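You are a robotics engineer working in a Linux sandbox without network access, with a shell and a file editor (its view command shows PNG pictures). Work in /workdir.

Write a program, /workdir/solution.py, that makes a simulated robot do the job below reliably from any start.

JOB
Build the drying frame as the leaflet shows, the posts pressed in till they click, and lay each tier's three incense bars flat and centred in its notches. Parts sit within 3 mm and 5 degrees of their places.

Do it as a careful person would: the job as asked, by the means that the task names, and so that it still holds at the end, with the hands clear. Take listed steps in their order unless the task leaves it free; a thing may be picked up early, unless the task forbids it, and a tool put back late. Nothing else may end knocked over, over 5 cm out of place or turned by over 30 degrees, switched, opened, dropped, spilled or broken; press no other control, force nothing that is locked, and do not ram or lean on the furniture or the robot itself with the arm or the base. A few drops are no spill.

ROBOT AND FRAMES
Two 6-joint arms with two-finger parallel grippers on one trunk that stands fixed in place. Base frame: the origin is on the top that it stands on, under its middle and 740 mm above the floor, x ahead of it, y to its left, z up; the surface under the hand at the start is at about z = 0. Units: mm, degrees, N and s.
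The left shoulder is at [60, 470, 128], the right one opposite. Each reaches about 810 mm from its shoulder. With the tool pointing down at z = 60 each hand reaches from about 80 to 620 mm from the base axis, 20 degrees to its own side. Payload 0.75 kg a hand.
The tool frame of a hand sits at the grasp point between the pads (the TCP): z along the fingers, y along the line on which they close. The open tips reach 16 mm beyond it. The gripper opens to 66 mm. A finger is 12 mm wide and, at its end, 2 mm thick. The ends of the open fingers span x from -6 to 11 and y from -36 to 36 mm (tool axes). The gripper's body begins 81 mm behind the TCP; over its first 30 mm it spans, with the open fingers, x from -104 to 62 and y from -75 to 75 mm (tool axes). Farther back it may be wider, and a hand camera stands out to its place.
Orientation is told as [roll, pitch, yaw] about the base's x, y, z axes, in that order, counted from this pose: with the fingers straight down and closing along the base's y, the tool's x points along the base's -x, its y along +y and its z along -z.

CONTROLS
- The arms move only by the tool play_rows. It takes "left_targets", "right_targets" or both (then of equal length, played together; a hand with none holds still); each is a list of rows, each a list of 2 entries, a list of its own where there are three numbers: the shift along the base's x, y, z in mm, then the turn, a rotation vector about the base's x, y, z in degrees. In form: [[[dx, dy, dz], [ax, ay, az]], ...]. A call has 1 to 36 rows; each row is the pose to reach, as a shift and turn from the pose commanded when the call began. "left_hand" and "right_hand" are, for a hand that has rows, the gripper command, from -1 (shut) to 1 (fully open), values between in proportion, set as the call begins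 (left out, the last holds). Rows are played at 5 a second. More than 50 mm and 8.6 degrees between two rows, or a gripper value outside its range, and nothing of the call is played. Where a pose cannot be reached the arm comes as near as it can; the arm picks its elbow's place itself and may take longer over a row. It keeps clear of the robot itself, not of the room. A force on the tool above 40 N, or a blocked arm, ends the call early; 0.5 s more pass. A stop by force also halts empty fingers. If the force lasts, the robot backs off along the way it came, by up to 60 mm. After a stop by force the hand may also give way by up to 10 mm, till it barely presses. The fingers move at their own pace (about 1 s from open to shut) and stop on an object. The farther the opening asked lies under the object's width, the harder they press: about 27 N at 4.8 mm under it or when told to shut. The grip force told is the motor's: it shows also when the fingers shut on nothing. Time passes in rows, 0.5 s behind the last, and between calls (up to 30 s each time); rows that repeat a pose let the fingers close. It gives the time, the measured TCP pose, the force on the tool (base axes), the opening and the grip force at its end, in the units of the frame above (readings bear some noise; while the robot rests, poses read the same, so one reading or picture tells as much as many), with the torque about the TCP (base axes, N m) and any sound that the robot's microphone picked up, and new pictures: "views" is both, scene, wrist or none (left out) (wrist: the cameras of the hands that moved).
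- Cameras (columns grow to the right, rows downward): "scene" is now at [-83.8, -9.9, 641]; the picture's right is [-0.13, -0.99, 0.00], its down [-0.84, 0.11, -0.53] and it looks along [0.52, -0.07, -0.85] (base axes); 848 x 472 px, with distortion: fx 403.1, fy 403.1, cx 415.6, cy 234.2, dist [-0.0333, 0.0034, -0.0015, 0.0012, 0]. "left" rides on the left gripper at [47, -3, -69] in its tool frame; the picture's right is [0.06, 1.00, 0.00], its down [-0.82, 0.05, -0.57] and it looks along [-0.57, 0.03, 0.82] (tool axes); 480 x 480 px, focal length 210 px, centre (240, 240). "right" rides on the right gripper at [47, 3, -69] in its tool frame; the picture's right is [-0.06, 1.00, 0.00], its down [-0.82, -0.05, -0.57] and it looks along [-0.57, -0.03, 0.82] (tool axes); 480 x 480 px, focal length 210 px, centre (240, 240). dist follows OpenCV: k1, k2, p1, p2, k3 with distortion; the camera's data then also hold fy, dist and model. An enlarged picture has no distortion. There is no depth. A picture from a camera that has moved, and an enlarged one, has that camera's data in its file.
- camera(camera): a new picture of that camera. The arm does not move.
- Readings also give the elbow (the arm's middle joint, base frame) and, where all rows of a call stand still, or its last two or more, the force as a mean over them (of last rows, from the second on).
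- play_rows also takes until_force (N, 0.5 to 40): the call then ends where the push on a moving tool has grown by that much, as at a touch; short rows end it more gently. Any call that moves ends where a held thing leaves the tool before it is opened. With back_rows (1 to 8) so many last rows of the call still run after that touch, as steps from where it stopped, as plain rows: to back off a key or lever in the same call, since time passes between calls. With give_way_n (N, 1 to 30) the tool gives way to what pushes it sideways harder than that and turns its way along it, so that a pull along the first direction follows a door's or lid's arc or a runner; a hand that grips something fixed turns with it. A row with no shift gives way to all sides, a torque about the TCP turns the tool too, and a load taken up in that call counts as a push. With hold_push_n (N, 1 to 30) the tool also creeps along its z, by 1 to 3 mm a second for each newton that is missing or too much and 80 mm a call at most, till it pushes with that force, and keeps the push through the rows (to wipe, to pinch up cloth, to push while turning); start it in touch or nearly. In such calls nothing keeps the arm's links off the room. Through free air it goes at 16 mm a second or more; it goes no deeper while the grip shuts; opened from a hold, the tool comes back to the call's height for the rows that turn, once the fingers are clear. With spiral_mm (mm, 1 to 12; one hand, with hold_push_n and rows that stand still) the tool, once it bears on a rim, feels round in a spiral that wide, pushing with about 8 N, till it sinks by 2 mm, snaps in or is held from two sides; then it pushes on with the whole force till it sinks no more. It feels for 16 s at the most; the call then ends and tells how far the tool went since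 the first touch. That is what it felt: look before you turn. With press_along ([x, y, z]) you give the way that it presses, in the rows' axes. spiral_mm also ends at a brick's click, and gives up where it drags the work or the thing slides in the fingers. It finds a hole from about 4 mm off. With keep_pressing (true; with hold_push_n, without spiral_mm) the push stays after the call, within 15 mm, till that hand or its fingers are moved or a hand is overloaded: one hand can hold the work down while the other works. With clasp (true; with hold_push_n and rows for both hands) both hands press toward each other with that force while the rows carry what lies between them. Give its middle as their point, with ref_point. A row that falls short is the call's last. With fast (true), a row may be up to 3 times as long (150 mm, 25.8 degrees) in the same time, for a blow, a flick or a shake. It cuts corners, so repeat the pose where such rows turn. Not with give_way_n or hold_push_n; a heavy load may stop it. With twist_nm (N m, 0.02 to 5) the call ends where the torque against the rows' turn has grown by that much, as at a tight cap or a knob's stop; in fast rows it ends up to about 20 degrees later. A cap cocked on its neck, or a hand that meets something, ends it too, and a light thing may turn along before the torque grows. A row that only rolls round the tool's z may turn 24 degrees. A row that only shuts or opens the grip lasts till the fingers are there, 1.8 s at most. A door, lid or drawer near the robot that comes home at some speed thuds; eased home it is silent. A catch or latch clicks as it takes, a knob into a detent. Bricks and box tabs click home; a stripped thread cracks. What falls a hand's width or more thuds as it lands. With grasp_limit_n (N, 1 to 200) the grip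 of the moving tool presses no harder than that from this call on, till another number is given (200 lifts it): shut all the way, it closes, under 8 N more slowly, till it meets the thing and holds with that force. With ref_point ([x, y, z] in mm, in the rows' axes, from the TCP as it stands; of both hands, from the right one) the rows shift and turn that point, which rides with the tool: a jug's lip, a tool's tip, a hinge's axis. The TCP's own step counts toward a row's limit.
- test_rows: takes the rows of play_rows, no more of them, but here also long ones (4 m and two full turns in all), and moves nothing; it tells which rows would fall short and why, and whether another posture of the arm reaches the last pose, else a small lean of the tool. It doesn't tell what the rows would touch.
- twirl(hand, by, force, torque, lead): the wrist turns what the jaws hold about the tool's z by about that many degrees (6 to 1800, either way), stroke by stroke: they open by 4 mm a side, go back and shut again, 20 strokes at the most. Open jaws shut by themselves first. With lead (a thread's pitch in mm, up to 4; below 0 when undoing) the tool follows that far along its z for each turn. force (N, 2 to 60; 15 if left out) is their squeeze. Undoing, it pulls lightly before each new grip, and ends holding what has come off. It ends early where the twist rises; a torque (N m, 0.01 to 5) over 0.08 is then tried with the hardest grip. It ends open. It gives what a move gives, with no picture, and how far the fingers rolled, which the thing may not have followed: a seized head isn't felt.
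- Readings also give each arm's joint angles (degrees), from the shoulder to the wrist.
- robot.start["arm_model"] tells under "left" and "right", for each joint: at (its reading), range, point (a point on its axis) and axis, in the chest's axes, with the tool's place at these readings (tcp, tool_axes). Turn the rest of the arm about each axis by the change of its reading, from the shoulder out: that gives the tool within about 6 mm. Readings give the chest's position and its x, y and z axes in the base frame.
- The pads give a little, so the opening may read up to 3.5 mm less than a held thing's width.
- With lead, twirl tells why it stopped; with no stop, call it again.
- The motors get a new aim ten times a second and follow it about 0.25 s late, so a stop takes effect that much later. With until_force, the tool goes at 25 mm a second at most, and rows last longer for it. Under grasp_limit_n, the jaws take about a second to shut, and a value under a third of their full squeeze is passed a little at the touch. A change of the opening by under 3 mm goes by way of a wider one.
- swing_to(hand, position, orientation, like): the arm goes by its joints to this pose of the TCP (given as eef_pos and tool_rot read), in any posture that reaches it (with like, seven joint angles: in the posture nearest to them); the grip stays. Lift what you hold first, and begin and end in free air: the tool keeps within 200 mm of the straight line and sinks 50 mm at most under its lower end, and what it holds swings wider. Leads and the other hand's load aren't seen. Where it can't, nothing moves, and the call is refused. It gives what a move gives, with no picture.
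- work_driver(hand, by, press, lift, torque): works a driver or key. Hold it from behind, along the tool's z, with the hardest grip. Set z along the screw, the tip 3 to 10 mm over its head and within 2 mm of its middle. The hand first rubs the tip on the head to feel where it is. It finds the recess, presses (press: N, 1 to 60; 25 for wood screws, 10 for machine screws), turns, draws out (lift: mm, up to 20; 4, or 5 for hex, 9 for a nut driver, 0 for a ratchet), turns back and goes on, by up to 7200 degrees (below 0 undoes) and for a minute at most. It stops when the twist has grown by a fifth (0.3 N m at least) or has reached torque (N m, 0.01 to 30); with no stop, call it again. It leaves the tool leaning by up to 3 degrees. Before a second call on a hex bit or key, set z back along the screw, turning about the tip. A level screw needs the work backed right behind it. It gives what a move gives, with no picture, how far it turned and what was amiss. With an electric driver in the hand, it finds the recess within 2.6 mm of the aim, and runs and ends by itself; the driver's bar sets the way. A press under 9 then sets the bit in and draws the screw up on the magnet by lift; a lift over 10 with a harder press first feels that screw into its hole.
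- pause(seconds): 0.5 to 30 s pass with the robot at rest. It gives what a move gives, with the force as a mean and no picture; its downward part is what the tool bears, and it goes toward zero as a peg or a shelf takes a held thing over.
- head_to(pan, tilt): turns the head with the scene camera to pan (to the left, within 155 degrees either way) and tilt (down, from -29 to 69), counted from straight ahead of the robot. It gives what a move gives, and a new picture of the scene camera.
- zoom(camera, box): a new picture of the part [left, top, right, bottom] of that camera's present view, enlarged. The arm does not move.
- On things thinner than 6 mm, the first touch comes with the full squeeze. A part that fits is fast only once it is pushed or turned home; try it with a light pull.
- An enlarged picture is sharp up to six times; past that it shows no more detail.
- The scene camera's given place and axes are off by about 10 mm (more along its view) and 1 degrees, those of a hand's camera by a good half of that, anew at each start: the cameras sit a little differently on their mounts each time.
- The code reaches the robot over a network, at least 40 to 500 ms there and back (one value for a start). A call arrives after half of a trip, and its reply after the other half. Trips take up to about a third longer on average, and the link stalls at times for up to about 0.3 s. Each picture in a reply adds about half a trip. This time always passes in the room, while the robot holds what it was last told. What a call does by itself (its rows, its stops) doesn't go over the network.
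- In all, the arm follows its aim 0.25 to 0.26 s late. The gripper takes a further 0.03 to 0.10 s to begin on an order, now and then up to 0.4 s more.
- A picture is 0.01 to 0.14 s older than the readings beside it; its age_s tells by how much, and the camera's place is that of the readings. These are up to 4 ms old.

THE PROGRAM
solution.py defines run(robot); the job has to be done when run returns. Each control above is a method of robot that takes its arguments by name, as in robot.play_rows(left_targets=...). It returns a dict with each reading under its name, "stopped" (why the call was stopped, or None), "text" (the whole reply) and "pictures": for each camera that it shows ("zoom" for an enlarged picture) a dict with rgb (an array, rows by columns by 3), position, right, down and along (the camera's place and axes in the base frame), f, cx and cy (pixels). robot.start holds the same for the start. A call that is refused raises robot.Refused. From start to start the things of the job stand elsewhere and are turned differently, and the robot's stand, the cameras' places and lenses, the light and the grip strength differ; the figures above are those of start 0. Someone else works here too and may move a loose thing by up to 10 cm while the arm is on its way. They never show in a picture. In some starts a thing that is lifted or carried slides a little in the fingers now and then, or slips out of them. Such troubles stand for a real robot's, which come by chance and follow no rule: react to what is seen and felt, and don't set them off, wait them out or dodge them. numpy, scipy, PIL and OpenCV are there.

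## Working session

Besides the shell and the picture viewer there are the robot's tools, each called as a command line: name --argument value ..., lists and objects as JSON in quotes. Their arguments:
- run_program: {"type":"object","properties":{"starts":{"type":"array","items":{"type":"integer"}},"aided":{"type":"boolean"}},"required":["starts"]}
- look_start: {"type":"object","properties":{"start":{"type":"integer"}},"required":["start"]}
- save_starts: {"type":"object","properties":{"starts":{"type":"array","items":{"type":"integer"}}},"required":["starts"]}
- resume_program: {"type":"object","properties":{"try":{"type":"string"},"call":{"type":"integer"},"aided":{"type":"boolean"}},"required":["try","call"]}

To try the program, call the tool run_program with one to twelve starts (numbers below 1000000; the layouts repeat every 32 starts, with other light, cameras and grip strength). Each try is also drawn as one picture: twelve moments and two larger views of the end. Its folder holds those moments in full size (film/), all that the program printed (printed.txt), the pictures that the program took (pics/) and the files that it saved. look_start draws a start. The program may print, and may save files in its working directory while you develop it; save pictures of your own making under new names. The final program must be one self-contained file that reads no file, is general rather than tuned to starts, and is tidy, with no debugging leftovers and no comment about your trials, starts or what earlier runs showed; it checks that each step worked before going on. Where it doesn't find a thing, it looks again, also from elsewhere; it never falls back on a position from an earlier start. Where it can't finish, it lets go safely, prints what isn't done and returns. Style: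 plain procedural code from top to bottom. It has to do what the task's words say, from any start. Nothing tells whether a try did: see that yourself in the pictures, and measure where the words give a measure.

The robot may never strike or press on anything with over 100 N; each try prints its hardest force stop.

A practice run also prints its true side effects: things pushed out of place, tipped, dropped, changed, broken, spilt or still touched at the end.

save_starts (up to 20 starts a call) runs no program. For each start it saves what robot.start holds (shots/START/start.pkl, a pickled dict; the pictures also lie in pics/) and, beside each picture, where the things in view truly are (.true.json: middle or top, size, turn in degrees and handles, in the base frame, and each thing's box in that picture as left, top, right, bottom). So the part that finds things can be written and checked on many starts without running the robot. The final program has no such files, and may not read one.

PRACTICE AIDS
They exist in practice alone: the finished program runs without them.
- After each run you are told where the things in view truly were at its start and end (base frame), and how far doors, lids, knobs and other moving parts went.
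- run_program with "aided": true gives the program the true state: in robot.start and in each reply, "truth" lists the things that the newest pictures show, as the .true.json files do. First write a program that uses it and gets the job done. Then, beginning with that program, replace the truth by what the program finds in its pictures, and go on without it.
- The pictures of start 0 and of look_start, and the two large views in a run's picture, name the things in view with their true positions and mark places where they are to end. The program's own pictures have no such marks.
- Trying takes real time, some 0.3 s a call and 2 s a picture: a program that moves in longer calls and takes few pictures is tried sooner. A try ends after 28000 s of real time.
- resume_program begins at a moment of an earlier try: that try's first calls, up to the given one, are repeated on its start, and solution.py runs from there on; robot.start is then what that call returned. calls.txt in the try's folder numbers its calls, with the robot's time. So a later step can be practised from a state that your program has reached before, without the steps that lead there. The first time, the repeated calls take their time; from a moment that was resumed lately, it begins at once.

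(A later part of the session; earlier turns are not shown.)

```bash
cd /workdir; head -c 6000 runs/027_start129/dbg.txt | cut -c1-190; grep "base again" runs/027_start*/dbg.txt | cut -c1-150; cat src/h_cal.py
```

```text
[4 8.3] place base 0 True [417.25 -40.37 -19.42] 10.35 -0.01 [0.99] 0.99 1.00
[4 8.3] place holder 0 True [425.49 266.6  -17.67] 2.72 -0.01 [0.89] 1.00 1.00
[4 8.3] seat [333.4  249.48  63.  ] [0.88] 0.88 0.88
[4 8.3] seat [377.37 251.6   62.86] [0.89] 0.89 0.88
[4 8.3] seat [425.36 255.28  63.  ] [0.73] 0.67 0.88
[4 8.3] seat [471.37 258.56  63.  ] [0.76] 0.69 0.88
[4 8.3] place rail 0 True [ 378.53 -274.75   14.71] 173.22 0.00 [0.83] 0.83 1.00
[4 8.3] place rail 0 True [385.1  193.83  11.87] -1.87 -0.00 [0.85] 0.85 1.00
[4 8.3] place rail 0 True [ 474.97 -372.86   11.89] 35.29 -0.00 [0.25] 0.25 1.00
[4 8.3] place rail 0 True [400.77 102.28  14.06] -1.71 -0.00 [0.77] 0.77 1.00
[4 8.3] place rail 0 True [402.2  147.82   4.1 ] -0.42 -0.00 [0.86] 0.86 1.00
[4 8.3] place rail 0 True [ 236.83 -317.83    7.56] 85.25 0.00 [0.23] 0.14 1.00
[4 8.3] place rail 0 True [ 175.06 -278.36    4.92] 98.98 -0.00 [0.3] 0.23 1.00
[4 8.3] place rail 0 True [ 411.8  -225.59    7.13] -1.47 -0.00 [0.91] 0.91 1.00
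[4 8.3] place rail 0 True [ 358.94 -185.2     8.19] -2.91 -0.00 [0.93] 0.93 1.00
[4 8.3] place green 0 True [279.2  208.02  -0.36] 82.99 0.00 [0.92] 0.92 1.00
[4 8.3] place green 0 True [232.16 205.62  -0.43] 93.48 -0.00 [0.93] 0.93 1.00
[4 8.3] place green 0 True [124.24 107.48  -6.43] 110.50 -0.00 [0.87] 0.87 1.00
[4 8.3] place red 0 True [  86.73 -146.66    0.44] 46.81 0.00 [0.93] 0.93 1.00
[4 8.3] place red 0 True [200.55 -15.24   1.09] 88.28 0.00 [0.92] 0.92 1.00
[4 8.3] place red 0 True [247.31  33.73   2.58] 81.35 -0.00 [0.92] 0.92 1.00
[4 8.3] place red 0 True [246.   123.77   8.95] 94.59 0.00 [0.35] 0.05 1.00
[4 8.3] place yellow 0 True [ 183.3  -273.33    1.15] 98.80 0.00 [0.86] 0.79 1.00
[4 8.3] place yellow 0 True [ 245.91 -330.33    3.64] 92.26 -0.00 [0.7] 0.64 1.00
[4 8.3] place yellow 0 True [ 478.41 -382.52    4.51] 36.71 0.00 [0.89] 0.82 1.00
[4 8.3] place yellow 0 True [-162.  -137.5    5.5] 108.00 0.00 [0.] 0.00 0.79
[4 8.3] place yellow 0 True [-137.53  373.58    5.64] 28.00 0.00 [0.] 0.00 0.75
[4 8.3] place yellow 0 True [-144.5  307.     5.5] 120.00 0.00 [0.] 0.00 0.67
[4 8.3] room 695.50 -600 (np.float64(510.5), np.float64(-309.0), np.float64(125.0))
[7 22.6] eye left True [2.44 7.53 0.94 0.08 0.01 0.26] [0.91] [64.]
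[7 22.6] eye left False [  7.66  -3.42 -26.77  -2.44  -2.12   2.54] [0.99] [196.]
[10 29.4] eye left True [-0.03  0.43  0.08  0.26  0.04  0.01] [1.] [64.]
[10 29.4] eye left False [ 6.15  4.33  2.59 -0.36 -1.16 -0.47] [1.] [162.]
[13 36.4] eye left True [ 0.    0.21 -0.54  0.05  0.01  0.02] [0.8] [64.]
[13 36.4] eye left False [-0.47 -0.3  -0.24  0.03  0.05  0.14] [0.73] [178.]
[16 45.2] eye left True [-0.07  0.08 -0.08  0.04  0.03  0.04] [0.98] [64.]
[16 45.2] eye left False [ 0.91 -1.09 -0.99 -0.09  0.19 -0.03] [0.98] [172.]
[19 51.7] eye left True [-0.02 -0.02  0.46  0.05  0.    0.05] [0.98] [64.]
[19 51.7] eye left False [-2.45 -2.17 -2.4   0.14  0.16  0.11] [0.88] [179.]
[22 60.9] eye left True [ 0.02  0.22 -0.72 -0.02  0.02 -0.02] [0.98] [64.]
[22 60.9] eye left False [-0.   -0.63 -0.13  0.    0.3   0.14] [0.96] [161.]
[25 66.5] eye left True [ 0.02 -0.01  0.15 -0.02  0.01  0.02] [1.] [64.]
[25 66.5] eye left False [ 0.41 -0.95 -0.83 -0.15  0.07  0.07] [1.] [192.]
[30 85.4] eye right True [ 1.34  0.04 -6.13  0.13 -0.05  0.28] [0.97] [64.]
[30 85.4] eye right False [10.78  0.72 -4.4  -2.52 -2.16 -1.15] [0.96] [189.]
[33 91.7] eye right True [ 0.02  0.25 -0.66  0.08 -0.02  0.08] [1.] [64.]
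[33 91.7] eye right False [-4.06 -5.22 -2.82  0.15  0.6   1.4 ] [0.99] [151.]
[36 99.9] eye right True [ 0.05  0.05  0.08  0.06 -0.02  0.03] [0.73] [64.]
[36 99.9] eye right False [ 1.54 -1.21 -1.25 -0.22  0.1  -0.13] [0.99] [196.]
[39 109.2] eye right True [-0.07  0.13 -0.19  0.05 -0.    0.09] [0.95] [64.]
[39 109.2] eye right False [-0.07  1.23 -0.89  0.63 -0.14  0.12] [0.97] [188.]
[42 115.0] eye right True [ 0.06 -0.01  0.07 -0.02 -0.01  0.03] [0.97] [62.]
[42 115.0] eye right False [-0.5  -0.84  0.08  0.04  0.14  0.05] [0.98] [189.]
[45 122.7] eye right True [-0.1  -0.1   0.1  -0.05  0.01  0.08] [1.] [61.]
[45 122.7] eye right False [ 1.86 -2.05 -3.62  0.29  0.08  0.03] [0.76] [173.]
[48 130.1] eye right True [ 0.03 -0.04  0.28 -0.03 -0.01  0.02] [0.97] [64.]
[48 130.1] eye right False [ 0.13 -1.83  0.33 -0.6  -0.14 -0.06] [0.99] [175.]
[50 139.5] eye left True [ 0.01 -0.07  0.11 -0.05  0.01 -0.  ] [0.89] [64.]
[50 139.5] eye left False [-0.34  0.74  0.15  0.14  0.02 -0.01] [0.99] [196.]
[50 139.5] eye left True [ 0.   -0.02  0.15 -0.03  0.01 -0.03] [1.] [64.]
[50 139.5] eye left False [ 0.52 -0.29  0.25 -0.03 -0.09  0.09] [1.] [162.]
[50 139.5] eye left True [ 0.01  0.14 -0.33 -0.01  0.01 -0.01] [0.81] [64.]
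[50 139.5] eye left False [-0.15 -0.06  0.23  0.03 -0.01 -0.03] [0.73] [178.]
[50 139.5] eye left True [-0.02  0.05 -0.19 -0.04  0.01 -0.  ] [0.98] [64.]
[50 139.5] eye left False [ 0.42 -1.22 -0.37 -0.3  -0.01 -0.11] [0.98] [171.]
[50 139.5] eye left True [-0.01 -0.06  0.4  -0.    0.    0.03] [0.98] [64.]
[50 139.5] eye left False [-1.95 -1.42 -2.04  0.02 -0.02  0.07] [0.87] [179.]
[50 139.5] eye left True [ 0.02  0.2  -0.71 -0.03  0.01 -0.03] [1.] [64.]
[50 139.5] eye left False [-0.49 -0.59 -0.04 -0.02  0.23  0.07] [0.96] [161.]
[50 139.5] eye left True [ 0.   -0.03  0.14 -0.03  0.01  0.02] [1.] [64.]
[50 139.5] eye left False [ 0.07 -0.77 -0.67 -0.13  0.08  0.07] [1.] [192.]
[50 139.5] eye right True [ 0.06 -0.08  0.35 -0.03 -0.01  0.02] [0.97] [64.]
[50 139.5] eye right False [ 0.1  -1.43 -0.2  -0.17 -0.16 -0.06] [1.] [189.]
[50 139.5] eye right True [-0.01  0.07 -0.32 -0.04 -0.01  0.1 ] [1.] [64.]
[50 139.5] eye right False [-0.35 -1.63 -0.78 -0.16 -0.01  0.03] [0.99] [151.]
[50 139.5] eye right True [ 0.02 -0.03  0.24 -0.01 -0.01  0.01] [0.73] [64.]
[50 139.5] eye right False [ 0.73 -0.92 -0.17 -0.08  0.   -0.02] [0.99] [196.]
[50 139.5] eye right True [-0.01  0.04 -0.14 -0.03 -0.01  0.06] [0.95] [64.]
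[50 139.5] eye right False [-0.48  0.61  0.05  0.04 -0.01 
runs/027_start128/dbg.txt:[51 128.0] base again [ 0.39 -0.03 -0.4  -0.2   0.29  0.05] 0.99
runs/027_start129/dbg.txt:[51 139.5] base again [ 3.07  0.56  1.89 -0.03  0.25 -0.03] 0.10
runs/027_start129/dbg.txt:[100 272.9] base again [ 3.02  0.6   1.85 -0.03  0.25 -0.04] 0.09
runs/027_start129/dbg.txt:[149 402.6] base again [ 3.01  0.61  1.84 -0.03  0.25 -0.04] 0.09
runs/027_start129/dbg.txt:[198 531.5] base again [ 3.05  0.62  1.87 -0.03  0.25 -0.03] 0.09
runs/027_start129/dbg.txt:[247 660.7] base again [ 3.    0.58  1.84 -0.03  0.25 -0.04] 0.09
runs/027_start129/dbg.txt:[296 791.4] base again [ 2.97  0.57  1.81 -0.02  0.25 -0.04] 0.08
runs/027_start129/dbg.txt:[345 922.9] base again [ 3.03  0.61  1.86 -0.02  0.25 -0.04] 0.10
runs/027_start129/dbg.txt:[394 1055.9] base again [ 3.    0.57  1.84 -0.02  0.25 -0.04] 0.09
runs/027_start129/dbg.txt:[443 1188.0] base again [ 3.03  0.59  1.85 -0.03  0.25 -0.03] 0.09
runs/027_start130/dbg.txt:[51 138.2] base again [-0.41  0.04  0.5   0.02  0.16 -0.01] 1.00
runs/027_start131/dbg.txt:[51 132.1] base again [-1.61  1.72 -0.81  0.   -0.21 -0.04] 0.76
runs/027_start133/dbg.txt:[51 135.7] base again [ 0.64 -0.05 -0.8   0.06  0.37  0.01] 0.99
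runs/027_start134/dbg.txt:[51 144.0] base again [ 0.5  -0.04 -0.48 -0.01  0.22  0.05] 0.99
# ---------------------------------------------------------------- calibration

# The unknowns: for each arm six joint offsets and six of its camera's mount, then x, y and turn of the base.
CALIBRATION_DOUBT = np.array(2 * [2, 1.5, 1.5, 3, 2, 2.5, 4, 4, 4, 0.4, 0.4, 0.4] + [25, 25, 2.5])


def built_mount(arm):
    side = -SIDES[arm.name]
    return shift(47, 2.8 * side, -67.8) @ turn("z", 3.45 * side) @ turn("y", -35.1) @ turn("z", 90)


def calibrated(values, arm, base):
    """The joint offsets, camera mount and base pose that these values stand for."""
    own = values[:12] if arm is world.arms[0] else values[12:24]
    return own[:6], built_mount(arm) @ pose_of(own[6:]), base @ pose_of([*values[24:26], 0, 0, 0, values[26]])


def expected_eye(values, shot, base):
    """Where the camera of a shot should be, seen from the tool or from the base."""
    offsets, mount, base = calibrated(values, shot.arm, base)
    return mount if shot.joints is None else inv(base) @ tool_at(shot.arm, shot.joints + offsets) @ mount


def eye_slopes(values, shot, base):
    eye = expected_eye(values, shot, base)
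    return eye, np.array([six_of(inv(eye) @ expected_eye(values + 0.01 * step, shot, base)) / 0.01
                          for step in np.eye(len(values))]).T


def measure_eye(shot, values, spread, base):
    """Finds the camera's pose in a shot, starting from what is known so far."""
    eye, slopes = eye_slopes(values, shot, base)
    doubt = np.linalg.cholesky(1.5 * slopes @ spread @ slopes.T + np.diag([2, 2, 2, 0.3, 0.3, 0.3]) ** 2)
    shot.view.eye = guess(eye, doubt)
    body = guess(np.eye(4), np.zeros(6), [(shot.part, np.eye(4))])
    certainty = fit([shot.view], [body])[6:, 6:] - 0.999 * np.eye(6)
    play_in_joints = [0.3, 0.3, 0.3, 0.05, 0.05, 0.05] if shot.joints is None else [0.7, 0.7, 0.7, 0.12, 0.12, 0.12]
    shot.weight = inv(2 * doubt @ inv(certainty) @ doubt.T + np.diag(play_in_joints) ** 2)
    shot.eye, shot.good = shot.view.eye.pose, body.match[0] > 0.6 and body.shown[0] > 25
    dbg("eye", shot.arm.name, shot.joints is None, six_of(inv(eye) @ shot.eye), body.match, body.shown)  #D


def solve_calibration(values, shots, base):
    for _ in range(2):
        certainty = np.diag(CALIBRATION_DOUBT ** -2)
        pull = -certainty @ values
        for shot in [shot for shot in shots if shot.good]:
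            eye, slopes = eye_slopes(values, shot, base)
            miss = six_of(inv(eye) @ shot.eye)
            weight = shot.weight / (1 + (len(shots) > 6) * (miss @ shot.weight @ miss) / 40)
            certainty += slopes.T @ weight @ slopes
            pull += slopes.T @ weight @ miss
        values = values + np.linalg.solve(certainty, pull)
    return values, inv(certainty)


def viewpoints(arm, point, distance):
    """Postures in which the hand's camera looks down on a point from about that far."""
    random, around, postures = np.random.default_rng(1), obstacles(arm), []
    inward = -45 * SIDES[arm.name]
    for _ in range(400):
        pose = (turn("z", inward + random.uniform(-70, 70)) @ turn("y", -random.uniform(0, 50))
                @ turn("z", random.choice([0, 180, 180]) + random.uniform(-50, 50)) @ DOWN)
        sight = (pose @ arm.mount)[:3, :3] @ unit([0, -0.35, 1])
        pose[:3, 3] = point - distance * random.uniform(1, 1.3) * sight - pose[:3, :3] @ arm.mount[:3, 3]
        q = joints_for(arm, pose)
        if sight[2] < -0.7 and q[2] > 35 and q[4] > 25 and abs(q[5]) < 150 and pose[2, 3] > distance - 80:
            wobbles = [joints_for(arm, wobble @ pose) for wobble in (shift(z=-25), shift(25))]
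            if room_at(arm, [q] + wobbles, 66, around).min() >= FAR_ENOUGH:
                postures.append(q)
    return postures


def varied_viewpoints(arm, point, count):
    """Tool poses from which the hand's camera sees a point, as different in their joints as can be."""
    postures, weights = viewpoints(arm, point, 230), [2, 2, 1, 1, 1, 0.6]
    chosen = postures[:1]
    while 0 < len(chosen) < min(count, len(postures)):
        chosen.append(max(postures, key=lambda q: min(norm((q - other) * weights) for other in chosen)))
    return [tool_at(arm, q) for q in sorted(chosen, key=lambda q: q[5] * SIDES[arm.name])]


def calibrate_arms():
    """Shows each hand's camera the base from many sides and solves for the true joints, mounts and base."""
    base, shots = world.base.pose, []
    values, spread = np.zeros(27), np.diag(CALIBRATION_DOUBT ** 2)
    for arm in world.arms:
        for number, pose in enumerate(varied_viewpoints(arm, base[:3, 3], 7)):
            go_to(arm, pose)
            set_grip(arm, (66, 30)[number % 2])
            view = hand_view(arm)
            for q, part in ((None, finger_shape(opening(arm))), (read_joints(arm), SHAPES["base"])):
                shots.append(Record(arm=arm, view=view, joints=q, part=part))
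                measure_eye(shots[-1], values, spread, base)
            values, spread = solve_calibration(values, shots, base)
            arm.offsets, arm.mount, _ = calibrated(values, arm, base)
        park(arm)
    for shot in shots:
        measure_eye(shot, values, spread, base)
    values, spread = solve_calibration(values, shots, base)
    for arm in world.arms:
        arm.offsets, arm.mount, world.base.pose = calibrated(values, arm, base)
        if sum(shot.good for shot in shots if shot.arm is arm and shot.joints is not None) < 4:
            raise Trouble(f"the {arm.name} camera does not find the base")
    dbg("calibration", values, np.sqrt(np.diag(spread)), "base", world.base.pose[:3, 3], heading(world.base.pose))  #D


def calibrate_scene(doubt):
    """Finds the scene camera's true pose from an enlarged picture of the base."""
    view = scene_view(corners_of(SHAPES["base"], world.base.pose) + CORNERS * [30, 30, 0], doubt)
    body = test_place(view, "base", world.base.pose, np.zeros(6), without(world.things, world.base))
    dbg("scene camera", six_of(inv(view.eye.first) @ view.eye.pose), body.match)  #D
    if body.match[0] < 0.6:
        raise Trouble("the base is not where it was")
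    correction = inv(view.eye.first) @ view.eye.pose
    world.scene_error = world.scene_error @ correction
    world.scene.eye = guess(world.scene.eye.pose @ correction, np.zeros(6))
```

```bash
cd /workdir; cat src/e_see.py
```

```text
# ---------------------------------------------------------------- fitting models to pictures

def guess(pose, doubt, parts=()):
    """A pose to be refined by pictures. Doubt is the spread of a shift and turn in its own frame, as six
    numbers or a matrix; parts are the (shape, pose in that frame) that move with it."""
    doubt = np.diag(doubt) if np.ndim(doubt) == 1 else doubt
    edges = np.vstack([placed_edges(at, part.edges) for part, at in parts] or [np.zeros((0, 14))])
    return Record(first=pose, pose=pose, doubt=np.array(doubt, float), steps=np.zeros(6), parts=parts, edges=edges)


def set_steps(body, steps):
    body.steps, body.pose = steps, body.first @ pose_of(body.doubt @ steps)


def told_pose(picture):
    pose = shift(*picture["position"])
    pose[:3, :3] = Rotation.from_matrix(np.c_[picture["right"], picture["down"], picture["along"]]).as_matrix()
    return pose


def make_view(camera, picture, pose, doubt):
    """Sorts a picture's pixels by colour and readies it for edge finding. The table in a camera's first
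    picture sets its colour balance and brightness. Where red is overexposed, yellow would pass for green."""
    rgb = picture["rgb"].astype(np.float32)
    soft = cv2.GaussianBlur(rgb, (0, 0), 0.8) + 4
    warm, cold, light = np.log(soft[..., 0] / soft[..., 1]), np.log(soft[..., 2] / soft[..., 1]), soft.mean(-1)
    if camera not in world.balance:
        lit = light > 0.55 * np.percentile(light, 80)
        blue = lit & (cold - warm > np.percentile((cold - warm)[lit], 92) - 0.15)
        world.balance[camera] = np.median(warm[blue]) + 0.2, np.median(cold[blue]) - 0.12, np.median(light[blue])
    warm_cast, cold_cast, table_light = world.balance[camera]
    warm, cold = warm - warm_cast, cold - cold_cast
    hue, strength = np.degrees(np.arctan2(cold, warm)), np.hypot(warm, cold) - 3 / light
    glaring = rgb[..., 0] > 248
    hue, strength = np.where(glaring, hue.clip(-90), hue), strength * (1 + 0.4 * glaring)
    masks = {name: (low <= hue) & (hue < high) & (strength > least) for name, (low, high, least) in HUES.items()}
    masks["grey"] = (light < 0.75 * table_light) & ~np.any(list(masks.values()), 0)
    masks["robot"] = cv2.morphologyEx(masks["grey"].astype(np.uint8), cv2.MORPH_OPEN, np.ones((7, 7))) > 0
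    layers = cv2.GaussianBlur(np.vstack([masks[name] for name in COLOURS]) * np.uint8(255), (0, 0), 0.8)
    smooth = cv2.GaussianBlur(rgb, (0, 0), 0.6) * np.float32(120 / table_light)
    contrast = np.dstack([0.6 * smooth.mean(-1), 1.5 * (smooth[..., [0, 2]] - smooth[..., [1]])])
    return Record(masks=masks, layers=layers, blurred={}, contrast=contrast, eye=guess(pose, doubt), f=picture["f"],
                  rgb=picture["rgb"],  #D
                  centre=np.array([picture["cx"], picture["cy"]]) - 0.5, size=np.array(rgb.shape[1::-1]))


def project(view, points, pose=np.eye(4)):
    """The pixels of points that ride on a pose, or on each of an array of poses."""
    lens = np.array([[view.f, 0, view.centre[0]], [0, view.f, view.centre[1]], [0, 0, 1]])
    scaled = carry(lens @ (inv(view.eye.pose) @ pose)[..., :3, :], points)
    return scaled[..., :2] / np.maximum(scaled[..., 2:], 1)


def sample(image, pixels):
    return cv2.remap(image, pixels.astype(np.float32), None, cv2.INTER_LINEAR, borderMode=cv2.BORDER_REPLICATE)


def colour_at(view, layers, colours, pixels):
    """How much each row of pixels has of its colour."""
    pixels = pixels.astype(np.float32)
    pixels[..., 1] = pixels[..., 1].clip(0, view.size[1] - 1)
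    pixels[..., 1] += view.size[1] * np.reshape(colours, (-1, 1))
    return sample(layers, pixels) / np.float32(255)


def blocks_of(parts):
    """The hiding boxes of (shape, pose) pairs, a little shrunk so that they spare their own edges."""
    return [(pose @ shift(*middle), size / 2 - 0.3) for part, pose in parts for middle, size in part.blocks]


def hidden(eye, points, blocks):
    result = np.zeros(len(points), bool)
    for pose, half in blocks:
        start = (points - pose[:3, 3]) @ pose[:3, :3]
        ray = (eye - points) @ pose[:3, :3] + 1e-9
        one, other = (-half - start) / ray, (half - start) / ray
        near, far = np.minimum(one, other).max(1), np.maximum(one, other).min(1)
        result |= (half > 0).all() & (near < far) & (far > 0) & (near < 1)
    return result


def edges_in_view(view, body, blocks):
    """The body's edge points that the view shows, and how they move in it with the body and the camera."""
    eye = view.eye.pose[:3, 3]
    edges = placed_edges(body.pose, body.edges)
    sight = unit(eye - edges[:, :3])
    facing = np.c_[(sight * edges[:, 6:9]).sum(1), (sight * edges[:, 9:12]).sum(1)]
    two_faced = edges[:, 9:12].any(1)
    rim = facing.min(1) < 0.03
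    pixels = project(view, edges[:, :3])
    keep = ((facing.max(1) > 0.03) | ~two_faced) & (rim | (edges[:, 12] > 0))
    keep &= ((pixels > 3) & (pixels < view.size - 4)).all(1) & ((edges[:, :3] - eye) @ view.eye.pose[:3, 2] > 15)
    keep[keep] = ~hidden(eye, edges[keep, :3], blocks)
    edges, pixels, rim, own = edges[keep], pixels[keep], rim[keep], body.edges[keep, :3]
    along = unit(project(view, edges[:, :3] + 0.2 * edges[:, 3:6]) - pixels)
    across = along[:, ::-1] * [1, -1]
    outward = project(view, edges[:, :3] + 0.2 * (edges[:, 6:9] + edges[:, 9:12])) - pixels
    across *= np.where((outward * across).sum(1) < 0, -1, 1)[:, None]
    local = carry(inv(view.eye.pose), edges[:, :3])
    pull = np.c_[across, -(across * local[:, :2]).sum(1) / local[:, 2]] * view.f / local[:, 2:]
    own_pull = pull @ (inv(view.eye.pose) @ body.pose)[:3, :3]
    return Record(pixels=pixels, along=along, across=across, rim=rim, colours=edges[:, 13],
                  by_body=np.c_[own_pull, np.radians(np.cross(own, own_pull))] @ body.doubt,
                  by_eye=-np.c_[pull, np.radians(np.cross(local, pull))] @ view.eye.doubt)


def match_edges(view, seen, reach):
    """For each model point: how far across its edge the best real edge lies, and how much to trust it."""
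    offsets = np.arange(-reach - 1.5, reach + 1.51, 0.5)
    across = seen.across[:, None]
    lines = seen.pixels[:, None] + across * offsets[:, None]
    profile = sum(sample(view.contrast, lines + seen.along[:, None] * side) for side in (-1.2, 0, 1.2)) / 3
    slope = norm(profile[:, 4:] - profile[:, :-4], axis=2)
    before, here, after, offsets, lines = slope[:, :-2], slope[:, 1:-1], slope[:, 2:], offsets[3:-3], lines[:, 3:-3]
    inside, outside = (colour_at(view, view.layers, seen.colours, lines + side * across) for side in (-3, 3))
    likely = np.where(seen.rim[:, None], (0.05 + 0.95 * inside) * (1 - 0.6 * outside), 0.03 + 0.47 * inside * outside)
    robot = colour_at(view, view.layers, np.full(len(lines), COLOURS.index("robot")), lines + 3 * across)
    likely *= (1 - 0.8 * robot * seen.rim[:, None]) * (here >= before) * (here > after)
    best = np.arange(len(lines)), np.argmax(likely * np.sqrt(here) * np.exp(-0.5 * (offsets / reach) ** 2), 1)
    bend = np.minimum(before[best] - 2 * here[best] + after[best], -1e-6)
    miss = offsets[best[1]] + 0.25 * np.clip((before[best] - after[best]) / bend, -1, 1)
    return miss, likely[best] * np.clip((here[best] - 3) / 12, 0, 1)


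def take_best(view, body, seen, trials, margin, by_contrast=False):
    """Makes that step of the body and the camera after which the outline best hugs the body's colour."""
    if margin not in view.blurred:
        view.blurred[margin] = cv2.blur(cv2.blur(view.layers, (margin + 1,) * 2), (margin + 1,) * 2)
    rim = np.flatnonzero(seen.rim)[::seen.rim.sum() // 160 + 1]
    layers, colours, out = view.blurred[margin], seen.colours[rim], margin * seen.across[rim, None]
    moved = seen.pixels[rim, None] + (np.c_[seen.by_body, seen.by_eye][rim] @ trials.T)[..., None] * out / margin
    inside, outside = colour_at(view, layers, colours, moved - out), colour_at(view, layers, colours, moved + out)
    robot = colour_at(view, layers, np.full(len(rim), COLOURS.index("robot")), moved + out)
    merit = inside - outside
    if by_contrast:
        step = norm(sample(view.contrast, moved + out) - sample(view.contrast, moved - out), axis=2)
        merit += inside * np.minimum(step / 25, 1)
    trials = trials + np.r_[body.steps, view.eye.steps]
    best = trials[np.argmax((merit * (1 - 0.7 * robot)).sum(0) - 0.3 * (trials ** 2).sum(1))]
    set_steps(body, best[:6])
    set_steps(view.eye, best[6:])


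def search(view, body, blocks):
    """Tries many poses within the doubt, ever more finely, and then slides the body along its length."""
    random = np.random.default_rng(0)
    for spread in 1.2 / 2 ** np.arange(7):
        seen = edges_in_view(view, body, blocks)
        if seen.rim.sum() < 8:
            return
        slopes = np.c_[seen.by_body, seen.by_eye][seen.rim]
        scatter = spread * np.sqrt((slopes ** 2).sum(1).mean())
        if scatter < 1.5:
            break
        _, gains, ways = np.linalg.svd(slopes, full_matrices=False)
        ways = ways[gains > 0.08 * gains[0]]
        sizes = spread * np.linspace(0, 1, min(500 * len(ways), 2000)) ** 0.3
        trials = random.normal(size=(len(sizes), len(ways))) @ ways * sizes[:, None]
        take_best(view, body, seen, trials, 2 if scatter < 12 else 4 if scatter < 24 else 8)
    lengthwise = np.r_[unit(np.linalg.pinv(body.doubt)[:, 0]), np.zeros(6)]
    take_best(view, body, seen, np.outer(np.linspace(-3, 3, 121), lengthwise), 2, by_contrast=True)


def fit(views, bodies, others=(), sought=None, reaches=(6, 4, 3, 2)):
    """Moves bodies and cameras within their doubts till the models' edges lie on the pictures' edges.
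    Each body gets its match (0 to 1) and the share of its outline that was in sight, both per view.
    Returns the certainty (inverse covariance) of all the steps."""
    def blocks():
        return blocks_of([(part, body.pose @ at) for body in bodies for part, at in body.parts] + list(others))

    for body in bodies if sought is None else sought:
        search(views[0], body, blocks())
    moving = list(bodies) + [view.eye for view in views]
    for reach in reaches:
        slopes, misses, trusts, boxes = [], [], [], blocks()
        for b, body in enumerate(bodies):
            body.match, body.shown = np.zeros((2, len(views)))
            for v, view in enumerate(views):
                seen = edges_in_view(view, body, boxes)
                if not len(seen.pixels):
                    continue
                miss, trust = match_edges(view, seen, reach)
                slope = np.zeros((len(miss), len(moving), 6))
                slope[:, b], slope[:, len(bodies) + v] = seen.by_body, seen.by_eye
                slopes.append(slope.reshape(len(miss), -1))
                misses.append(miss)
                trusts.append(trust)
                body.match[v], body.shown[v] = judge(view, seen, miss, trust)
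                body.__dict__.setdefault("dots", {})[v] = seen.pixels, (np.abs(miss) < 1.5) & (trust > 0.1)  #D
        steps = np.concatenate([each.steps for each in moving])
        certainty, change = np.eye(len(steps)), np.zeros(len(steps))
        if not slopes:
            break
        slope, miss, trust = np.vstack(slopes), np.concatenate(misses), np.concatenate(trusts)
        for scale in reach * np.array([1, 0.6, 0.4, 0.3, 0.25, 0.25]):
            weight = trust / (1 + ((slope @ change - miss) / scale) ** 2) ** 2 / (reach / 2) ** 2
            certainty = slope.T @ (slope * weight[:, None]) + np.eye(len(steps))
            change = np.linalg.solve(certainty, slope.T @ (weight * miss) - steps)
        for each, new in zip(moving, (steps + change).reshape(-1, 6)):
            set_steps(each, new)
    return certainty


def judge(view, seen, miss, trust):
    """The share of the outline that lies on real edges, and how many of its points the robot leaves free."""
    dark = np.full(len(miss), COLOURS.index("robot"))
    behind_robot = colour_at(view, view.layers, dark, seen.pixels[:, None] + 3 * seen.across[:, None])[:, 0] > 0.5
    free = seen.rim & ~behind_robot
    return ((np.abs(miss) < 1.5) & (trust > 0.15))[free].sum() / max(free.sum(), 8), free.sum()


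def zoom_view(box, doubt=(0, 0, 0, 0, 0, 0)):
    picture = world.robot.zoom(camera="scene", box=[int(side) for side in box])["pictures"]["zoom"]
    return make_view("scene", picture, told_pose(picture) @ world.scene_error, doubt)


def scene_view(around=None, doubt=(0, 0, 0, 0, 0, 0)):
    """A new picture of the scene camera: all of it, or enlarged around some points."""
    if around is None:
        return zoom_view([0, 0, *world.scene.size], doubt)
    pixels = project(world.scene, around)
    half = np.max((np.ptp(pixels, axis=0) / 2 + 12) / world.scene.size).clip(0.09, 0.5) * world.scene.size
    middle = np.clip((pixels.min(0) + pixels.max(0)) / 2, half, world.scene.size - half)
    return zoom_view(np.r_[middle - half, middle + half], doubt)


def aim_head(pan, tilt):
    world.reading, world.pan = world.robot.head_to(pan=pan, tilt=tilt), pan
    picture = world.reading["pictures"]["scene"]
    world.scene = make_view("scene", picture, told_pose(picture) @ world.scene_error, np.zeros(6))


def hand_view(arm):
    """A new picture of the hand's camera, with the arm's readings at that time."""
    play(arm, [arm.command], views="wrist")
    return make_view(arm.name, world.reading["pictures"][arm.name], tool(arm) @ arm.mount, np.zeros(6))
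```

```bash
cd /workdir; for d in runs/*; do if [ -f $d/dbg.txt ]; then echo "$(basename $d) $(grep -m1 'place base' $d/dbg.txt | cut -d']' -f2-4) | $(grep -m1 'scene camera' $d/dbg.txt | cut -d']' -f2-)"; fi; done | grep "scene camera\|129" | sort -t_ -k2 -u | cut -c1-170; ls shots | wc -l; ls shots | tr '\n' ' '
```

```text
020_start0  place base 0 True [434.2  -30.11  -5.66] 6.23 -0.00 [0.99] 0.99 1.00 |  scene camera [ -0.76  -2.49 -21.23  -0.19   0.     0.43] [0.99]
019_start0  place base 0 True [434.36 -30.11  -5.82] 6.24 -0.00 [0.99] 0.99 1.00 |  scene camera [  0.23  -2.08 -21.37  -0.19  -0.05   0.31] [1.]
017_start0  place base [434.08 -30.18  -5.52] 6.24 [1.] 1.00 1.00 |  scene camera [ -0.66  -2.42 -21.17  -0.18  -0.01   0.38] [1.]
016_start0  place base [434.13 -30.09  -5.55] 6.25 [0.99] 0.99 1.00 |  scene camera [ -0.25  -2.16 -21.34  -0.19  -0.03   0.36] [1.]
019_start1  place base 0 True [426.86 -56.84  18.47] 9.18 0.01 [0.98] 0.98 1.00 |  scene camera [-13.85  -0.37  -0.49  -0.83   0.27   0.  ] [0.95]
020_start1  place base 0 True [427.05 -56.79  18.35] 9.20 0.01 [0.99] 0.99 1.00 |  scene camera [-12.42   0.67   1.37  -0.71   0.19   0.  ] [0.96]
017_start1  place base [427.   -56.84  18.4 ] 9.19 [0.99] 0.99 1.00 |  scene camera [-10.69   1.51   1.42  -0.69   0.09  -0.2 ] [0.96]
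016_start1  place base [427.08 -56.79  18.35] 9.20 [0.99] 0.99 1.00 |  scene camera [-12.12   1.18   1.41  -0.7    0.18  -0.02] [0.97]
018_start10  place base [391.09 -31.5   13.05] 177.89 [1.] 1.00 1.00 |  scene camera [-6.17 -9.17 12.21  0.64 -0.25  0.54] [1.]
018_start12  place base [400.87 -30.87  -7.13] 1.22 [1.] 1.00 1.00 |  scene camera [  6.66  -4.54 -16.88   0.28  -0.08   0.12] [0.94]
027_start128  place base 0 True [417.98 -41.12  10.16] 6.29 -0.01 [0.99] 0.99 1.00 |  scene camera [ 1.85 -0.84  0.43  0.28 -0.9   0.24] [0.99]
027_start129  place base 0 True [417.25 -40.37 -19.42] 10.35 -0.01 [0.99] 0.99 1.00 | 
025_start13  place base 0 True [450.47 -80.97   5.8 ] 0.17 0.01 [0.99] 0.99 1.00 |  scene camera [  3.88  -2.09 -13.92  -0.68  -0.9   -0.34] [0.98]
026_start13  place base 0 True [450.74 -80.87   5.94] 0.09 0.01 [0.99] 0.99 1.00 |  scene camera [  3.61  -2.11 -13.8   -0.67  -0.89  -0.26] [0.96]
009_start13  place base [450.15 -80.91   5.91] 0.10 [0.99] 0.99 1.00 |  scene camera [  3.63  -1.05 -14.36  -0.67  -0.88  -0.26] [0.94]
010_start13  place base [450.46 -80.82   5.78] 0.06 [0.99] 0.99 1.00 |  scene camera [  5.26  -1.83 -13.95  -0.67  -0.96  -0.42] [1.]
014_start13  place base [450.59 -80.84   5.81] 0.16 [0.99] 0.99 1.00 |  scene camera [  4.69  -1.66 -13.91  -0.66  -0.95  -0.41] [0.96]
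027_start130  place base 0 True [402.63  -8.62  15.41] -0.69 -0.01 [1.] 1.00 1.00 |  scene camera [ 6.46  3.72 10.19  0.75 -0.14  0.18] [1.]
027_start131  place base 0 True [434.95 -46.55  26.21] 171.79 -0.02 [1.] 1.00 1.00 |  scene camera [ 7.96 -5.2   4.97 -1.31 -0.99 -0.66] [0.97]
027_start133  place base 0 True [418.33 -55.3    7.35] 3.31 -0.01 [0.99] 0.99 1.00 |  scene camera [ 3.09 -0.08 -2.08  0.26 -0.23  0.3 ] [0.93]
027_start134  place base 0 True [437.63 -51.56   1.94] 9.05 0.01 [0.99] 0.99 1.00 |  scene camera [ -2.64  -0.07 -26.25  -1.25   0.02  -0.16] [0.97]
018_start14  place base [415.   -83.07   8.89] 178.13 [1.] 1.00 1.00 |  scene camera [ 6.67 -6.22 -4.59 -0.42 -0.64 -0.52] [0.97]
018_start15  place base [349.54  -5.19  23.21] 5.19 [1.] 1.00 1.00 |  scene camera [ -4.63 -11.17  21.16   0.09   0.53   0.58] [0.99]
025_start16  place base 0 True [312.32 -59.79   3.98] 176.41 0.00 [1.] 1.00 1.00 |  scene camera [ 5.56 -5.37 -6.77  0.01 -1.15 -1.14] [1.]
025_start17  place base 0 True [378.73   6.7   -4.23] 2.37 -0.01 [0.99] 0.99 1.00 |  scene camera [ -4.26  -3.96 -13.68   0.25   0.45   0.15] [0.97]
010_start17  place base [378.54   6.71  -3.99] 2.38 [1.] 1.00 1.00 |  scene camera [ -6.03  -2.49 -14.48   0.25   0.6    0.44] [0.97]
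014_start17  place base [378.57   6.71  -4.03] 2.38 [0.99] 0.99 1.00 |  scene camera [ -3.99  -3.87 -13.67   0.26   0.43   0.12] [0.98]
026_start18  place base 0 True [412.69 -24.4   -3.59] 3.75 -0.01 [0.99] 0.99 1.00 |  scene camera [ 3.12 -7.55 -9.53  0.43 -0.16  1.14] [0.99]
025_start18  place base 0 True [412.72 -24.47  -3.66] 3.77 -0.01 [0.99] 0.99 1.00 |  scene camera [ 3.29 -7.89 -9.32  0.43 -0.12  1.24] [0.98]
025_start19  place base 0 True [249.8    2.07  11.7 ] 2.33 -0.00 [1.] 1.00 1.00 |  scene camera [ -0.1  -14.45   5.83  -0.15   0.19  -0.17] [0.93]
009_start19  place base [249.8    2.06  11.68] 2.35 [1.] 1.00 1.00 |  scene camera [ -0.36 -11.96   4.52  -0.17   0.13  -0.3 ] [0.98]
019_start2  place base 0 True [408.98 -17.52  -0.87] -0.80 -0.01 [1.] 1.00 1.00 |  scene camera [-14.2    1.58  -8.45   0.67   0.75  -0.02] [1.]
020_start2  place base 0 True [409.06 -17.51  -0.97] -0.80 -0.01 [1.] 1.00 1.00 |  scene camera [-14.33   1.22  -8.39   0.67   0.74  -0.06] [1.]
016_start2  place base [409.09 -17.52  -0.97] -0.78 [1.] 1.00 1.00 |  scene camera [-14.04   1.27  -8.35   0.67   0.72  -0.09] [1.]
017_start2  place base [409.17 -17.52  -0.99] -0.82 [1.] 1.00 1.00 |  scene camera [-13.88   1.51  -8.67   0.65   0.75  -0.06] [1.]
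019_start3  place base 0 True [425.27 -33.95  10.86] 172.04 0.00 [0.99] 0.99 1.00 |  scene camera [-1.87 -1.12  0.32  0.04  0.73 -0.32] [0.98]
020_start3  place base 0 True [425.31 -33.91  10.76] 172.07 0.00 [1.] 1.00 1.00 |  scene camera [-1.66 -1.12  0.2   0.04  0.71 -0.36] [0.98]
016_start3  place base [425.2  -33.94  10.9 ] 172.07 [1.] 1.00 1.00 |  scene camera [-1.91 -1.05  0.25  0.05  0.73 -0.33] [0.98]
017_start3  place base [425.35 -33.97  10.78] 172.04 [1.] 1.00 1.00 |  scene camera [-1.48 -0.87  0.12  0.04  0.7  -0.38] [0.98]
026_start4  place base 0 True [384.83 -33.66   2.96] 3.32 -0.02 [0.99] 0.99 1.00 |  scene camera [ -1.38 -14.61  11.33   1.42   0.28   0.63] [0.98]
021_start4  place base 0 True [384.96 -33.64   2.89] 3.34 -0.02 [0.99] 0.99 1.00 |  scene camera [ -1.67 -14.85  11.38   1.41   0.29   0.65] [0.98]
025_start4  place base 0 True [384.97 -33.66   2.75] 3.32 -0.02 [0.99] 0.99 1.00 |  scene camera [ -1.89 -14.72  11.32   1.41   0.29   0.67] [0.97]
014_start4  place base [384.9  -33.66   2.86] 3.34 [0.98] 0.98 1.00 |  scene camera [ -0.98 -14.77  11.38   1.41   0.26   0.62] [0.98]
017_start4  place base [384.95 -33.66   2.81] 3.31 [0.99] 0.99 1.00 |  scene camera [ -1.7  -14.91  11.46   1.41   0.3    0.67] [0.98]
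016_start4  place base [384.96 -33.64   2.81] 3.31 [0.99] 0.99 1.00 |  scene camera [ -1.6  -14.85  11.31   1.41   0.29   0.66] [0.98]
009_start4  place base [384.96 -33.66   2.78] 3.33 [0.98] 0.98 1.00 |  scene camera [ -0.67 -14.11  10.92   1.41   0.27   0.63] [0.97]
010_start4  place base [384.98 -33.64   2.88] 3.34 [0.99] 0.99 1.00 |  scene camera [ -1.46 -14.45  11.26   1.42   0.27   0.64] [0.99]
020_start5  place base 0 True [417.07 -76.24   6.79] 2.60 -0.01 [0.99] 0.99 1.00 |  scene camera [-12.93   6.31  -1.87   0.69  -0.44  -0.1 ] [0.97]
021_start5  place base 0 True [417.09 -76.21   6.77] 2.60 -0.01 [0.98] 0.98 1.00 |  scene camera [-12.31   6.38  -1.91   0.69  -0.47  -0.17] [0.97]
017_start5  place base [417.07 -76.22   6.78] 2.60 [0.99] 0.99 1.00 |  scene camera [-14.76   4.45  -1.04   0.69  -0.28   0.21] [0.97]
016_start5  place base [417.18 -76.21   6.81] 2.61 [0.99] 0.99 1.00 |  scene camera [-12.83   5.99  -1.79   0.68  -0.45  -0.1 ] [0.97]
021_start6  place base 0 True [428.86 -42.22  -6.67] 9.64 -0.00 [1.] 1.00 1.00 |  scene camera [ -5.16   1.45 -25.36  -0.17   0.64   0.79] [0.97]
018_start6  place base [428.88 -42.22  -6.69] 9.65 [1.] 1.00 1.00 |  scene camera [ -5.73   0.82 -25.5   -0.21   0.68   0.82] [1.]
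021_start7  place base 0 True [390.42 -42.74   1.08] 2.70 0.00 [1.] 1.00 1.00 |  scene camera [ -1.98   1.41 -12.52  -0.04   0.98   0.75] [1.]
009_start7  place base [390.05 -42.79   1.53] 2.76 [1.] 1.00 1.00 |  scene camera [ -1.28   2.07 -12.36   0.     0.98   0.74] [1.]
018_start7  place base [390.42 -42.71   1.04] 2.71 [1.] 1.00 1.00 |  scene camera [ -2.09   0.89 -12.25  -0.03   0.99   0.76] [1.]
018_start8  place base [408.83 -30.57  12.27] 1.02 [0.99] 0.99 1.00 |  scene camera [ 8.17 -5.14  1.98 -0.19  0.04  0.37] [1.]
026_start9  place base 0 True [423.21 -53.59  29.8 ] 7.29 0.00 [0.98] 0.98 1.00 |  scene camera [-2.66  6.1  16.65 -0.2  -0.69 -0.02] [1.]
021_start9  place base 0 True [423.29 -53.6   29.8 ] 7.29 0.00 [0.99] 0.99 1.00 |  scene camera [-2.42  5.88 16.7  -0.21 -0.68 -0.03] [1.]
40
0 1 10 11 12 13 14 15 16 17 18 19 2 3 32 33 34 35 36 37 38 39 4 40 41 42 43 44 45 46 47 48 49 5 50 51 6 7 8 9 
```

```bash
cd /workdir; python3 - <<'EOF'
from ed import sub
help(sub)
EOF
cat ed.py dev.py; grep -n "calibrate_scene\|world.right" src/*.py
```

```text
Help on function sub in module ed:

sub(p, old, new, end=None)

def sub(p,old,new,end=None):
    p='/workdir/'+p; s=open(p).read()
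    if end is not None:
        i=s.index(old); j=s.index(end,i) if end else len(s); s=s[:i]+new+s[j:]
    else:
        assert s.count(old)==1,(p,old,s.count(old)); s=s.replace(old,new)
    open(p,'w').write(s)
import pickle,glob,sys,json
OFFLINE=True
exec(''.join(open(f).read() for f in sorted(glob.glob('/workdir/src/*.py')))+open('/workdir/dev_head.py').read())
from PIL import Image
def load(d):
    d=sorted(glob.glob(f'/workdir/runs/{d}*'))[0]; f=open(d+'/log.pkl','rb'); out=[]
    while True:
        try: out.append(pickle.load(f))
        except Exception: return out
def unpack(r):
    r=dict(r); r['pictures']={c:dict(p,rgb=cv2.imdecode(np.frombuffer(p['rgb'],np.uint8),1)) for c,p in r.get('pictures',{}).items()}; return r
def sheet(ims,cols,fn='/workdir/tmp/a.png',scale=1):
    ims=[Image.fromarray(i) if isinstance(i,np.ndarray) else i for i in ims]
    w=int(max(i.size[0] for i in ims)*scale);h=int(max(i.size[1] for i in ims)*scale)
    S=Image.new('RGB',(w*cols,h*((len(ims)+cols-1)//cols)))
    for i,im in enumerate(ims): S.paste(im.resize((int(im.size[0]*scale),int(im.size[1]*scale)),Image.LANCZOS),((i%cols)*w,(i//cols)*h))
    S.save(fn)
src/f_find.py:430:    world.far, world.right = high[0], min(low[1], -585)
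src/g_plan.py:33:             box((-400, -1000, 0), (900, world.right, 900)),
src/h_cal.py:108:def calibrate_scene(doubt):
src/z_run.py:64:    world.right, first_seen = max(world.right, -600), world.base.pose
src/z_run.py:66:    dbg("room", world.far, world.right, world.leaflet)  #D
src/z_run.py:73:    calibrate_scene([12, 12, 15, 1.2, 1.2, 1.2])
src/z_run.py:77:    dbg("room", world.far, world.right, world.leaflet)  #D
```

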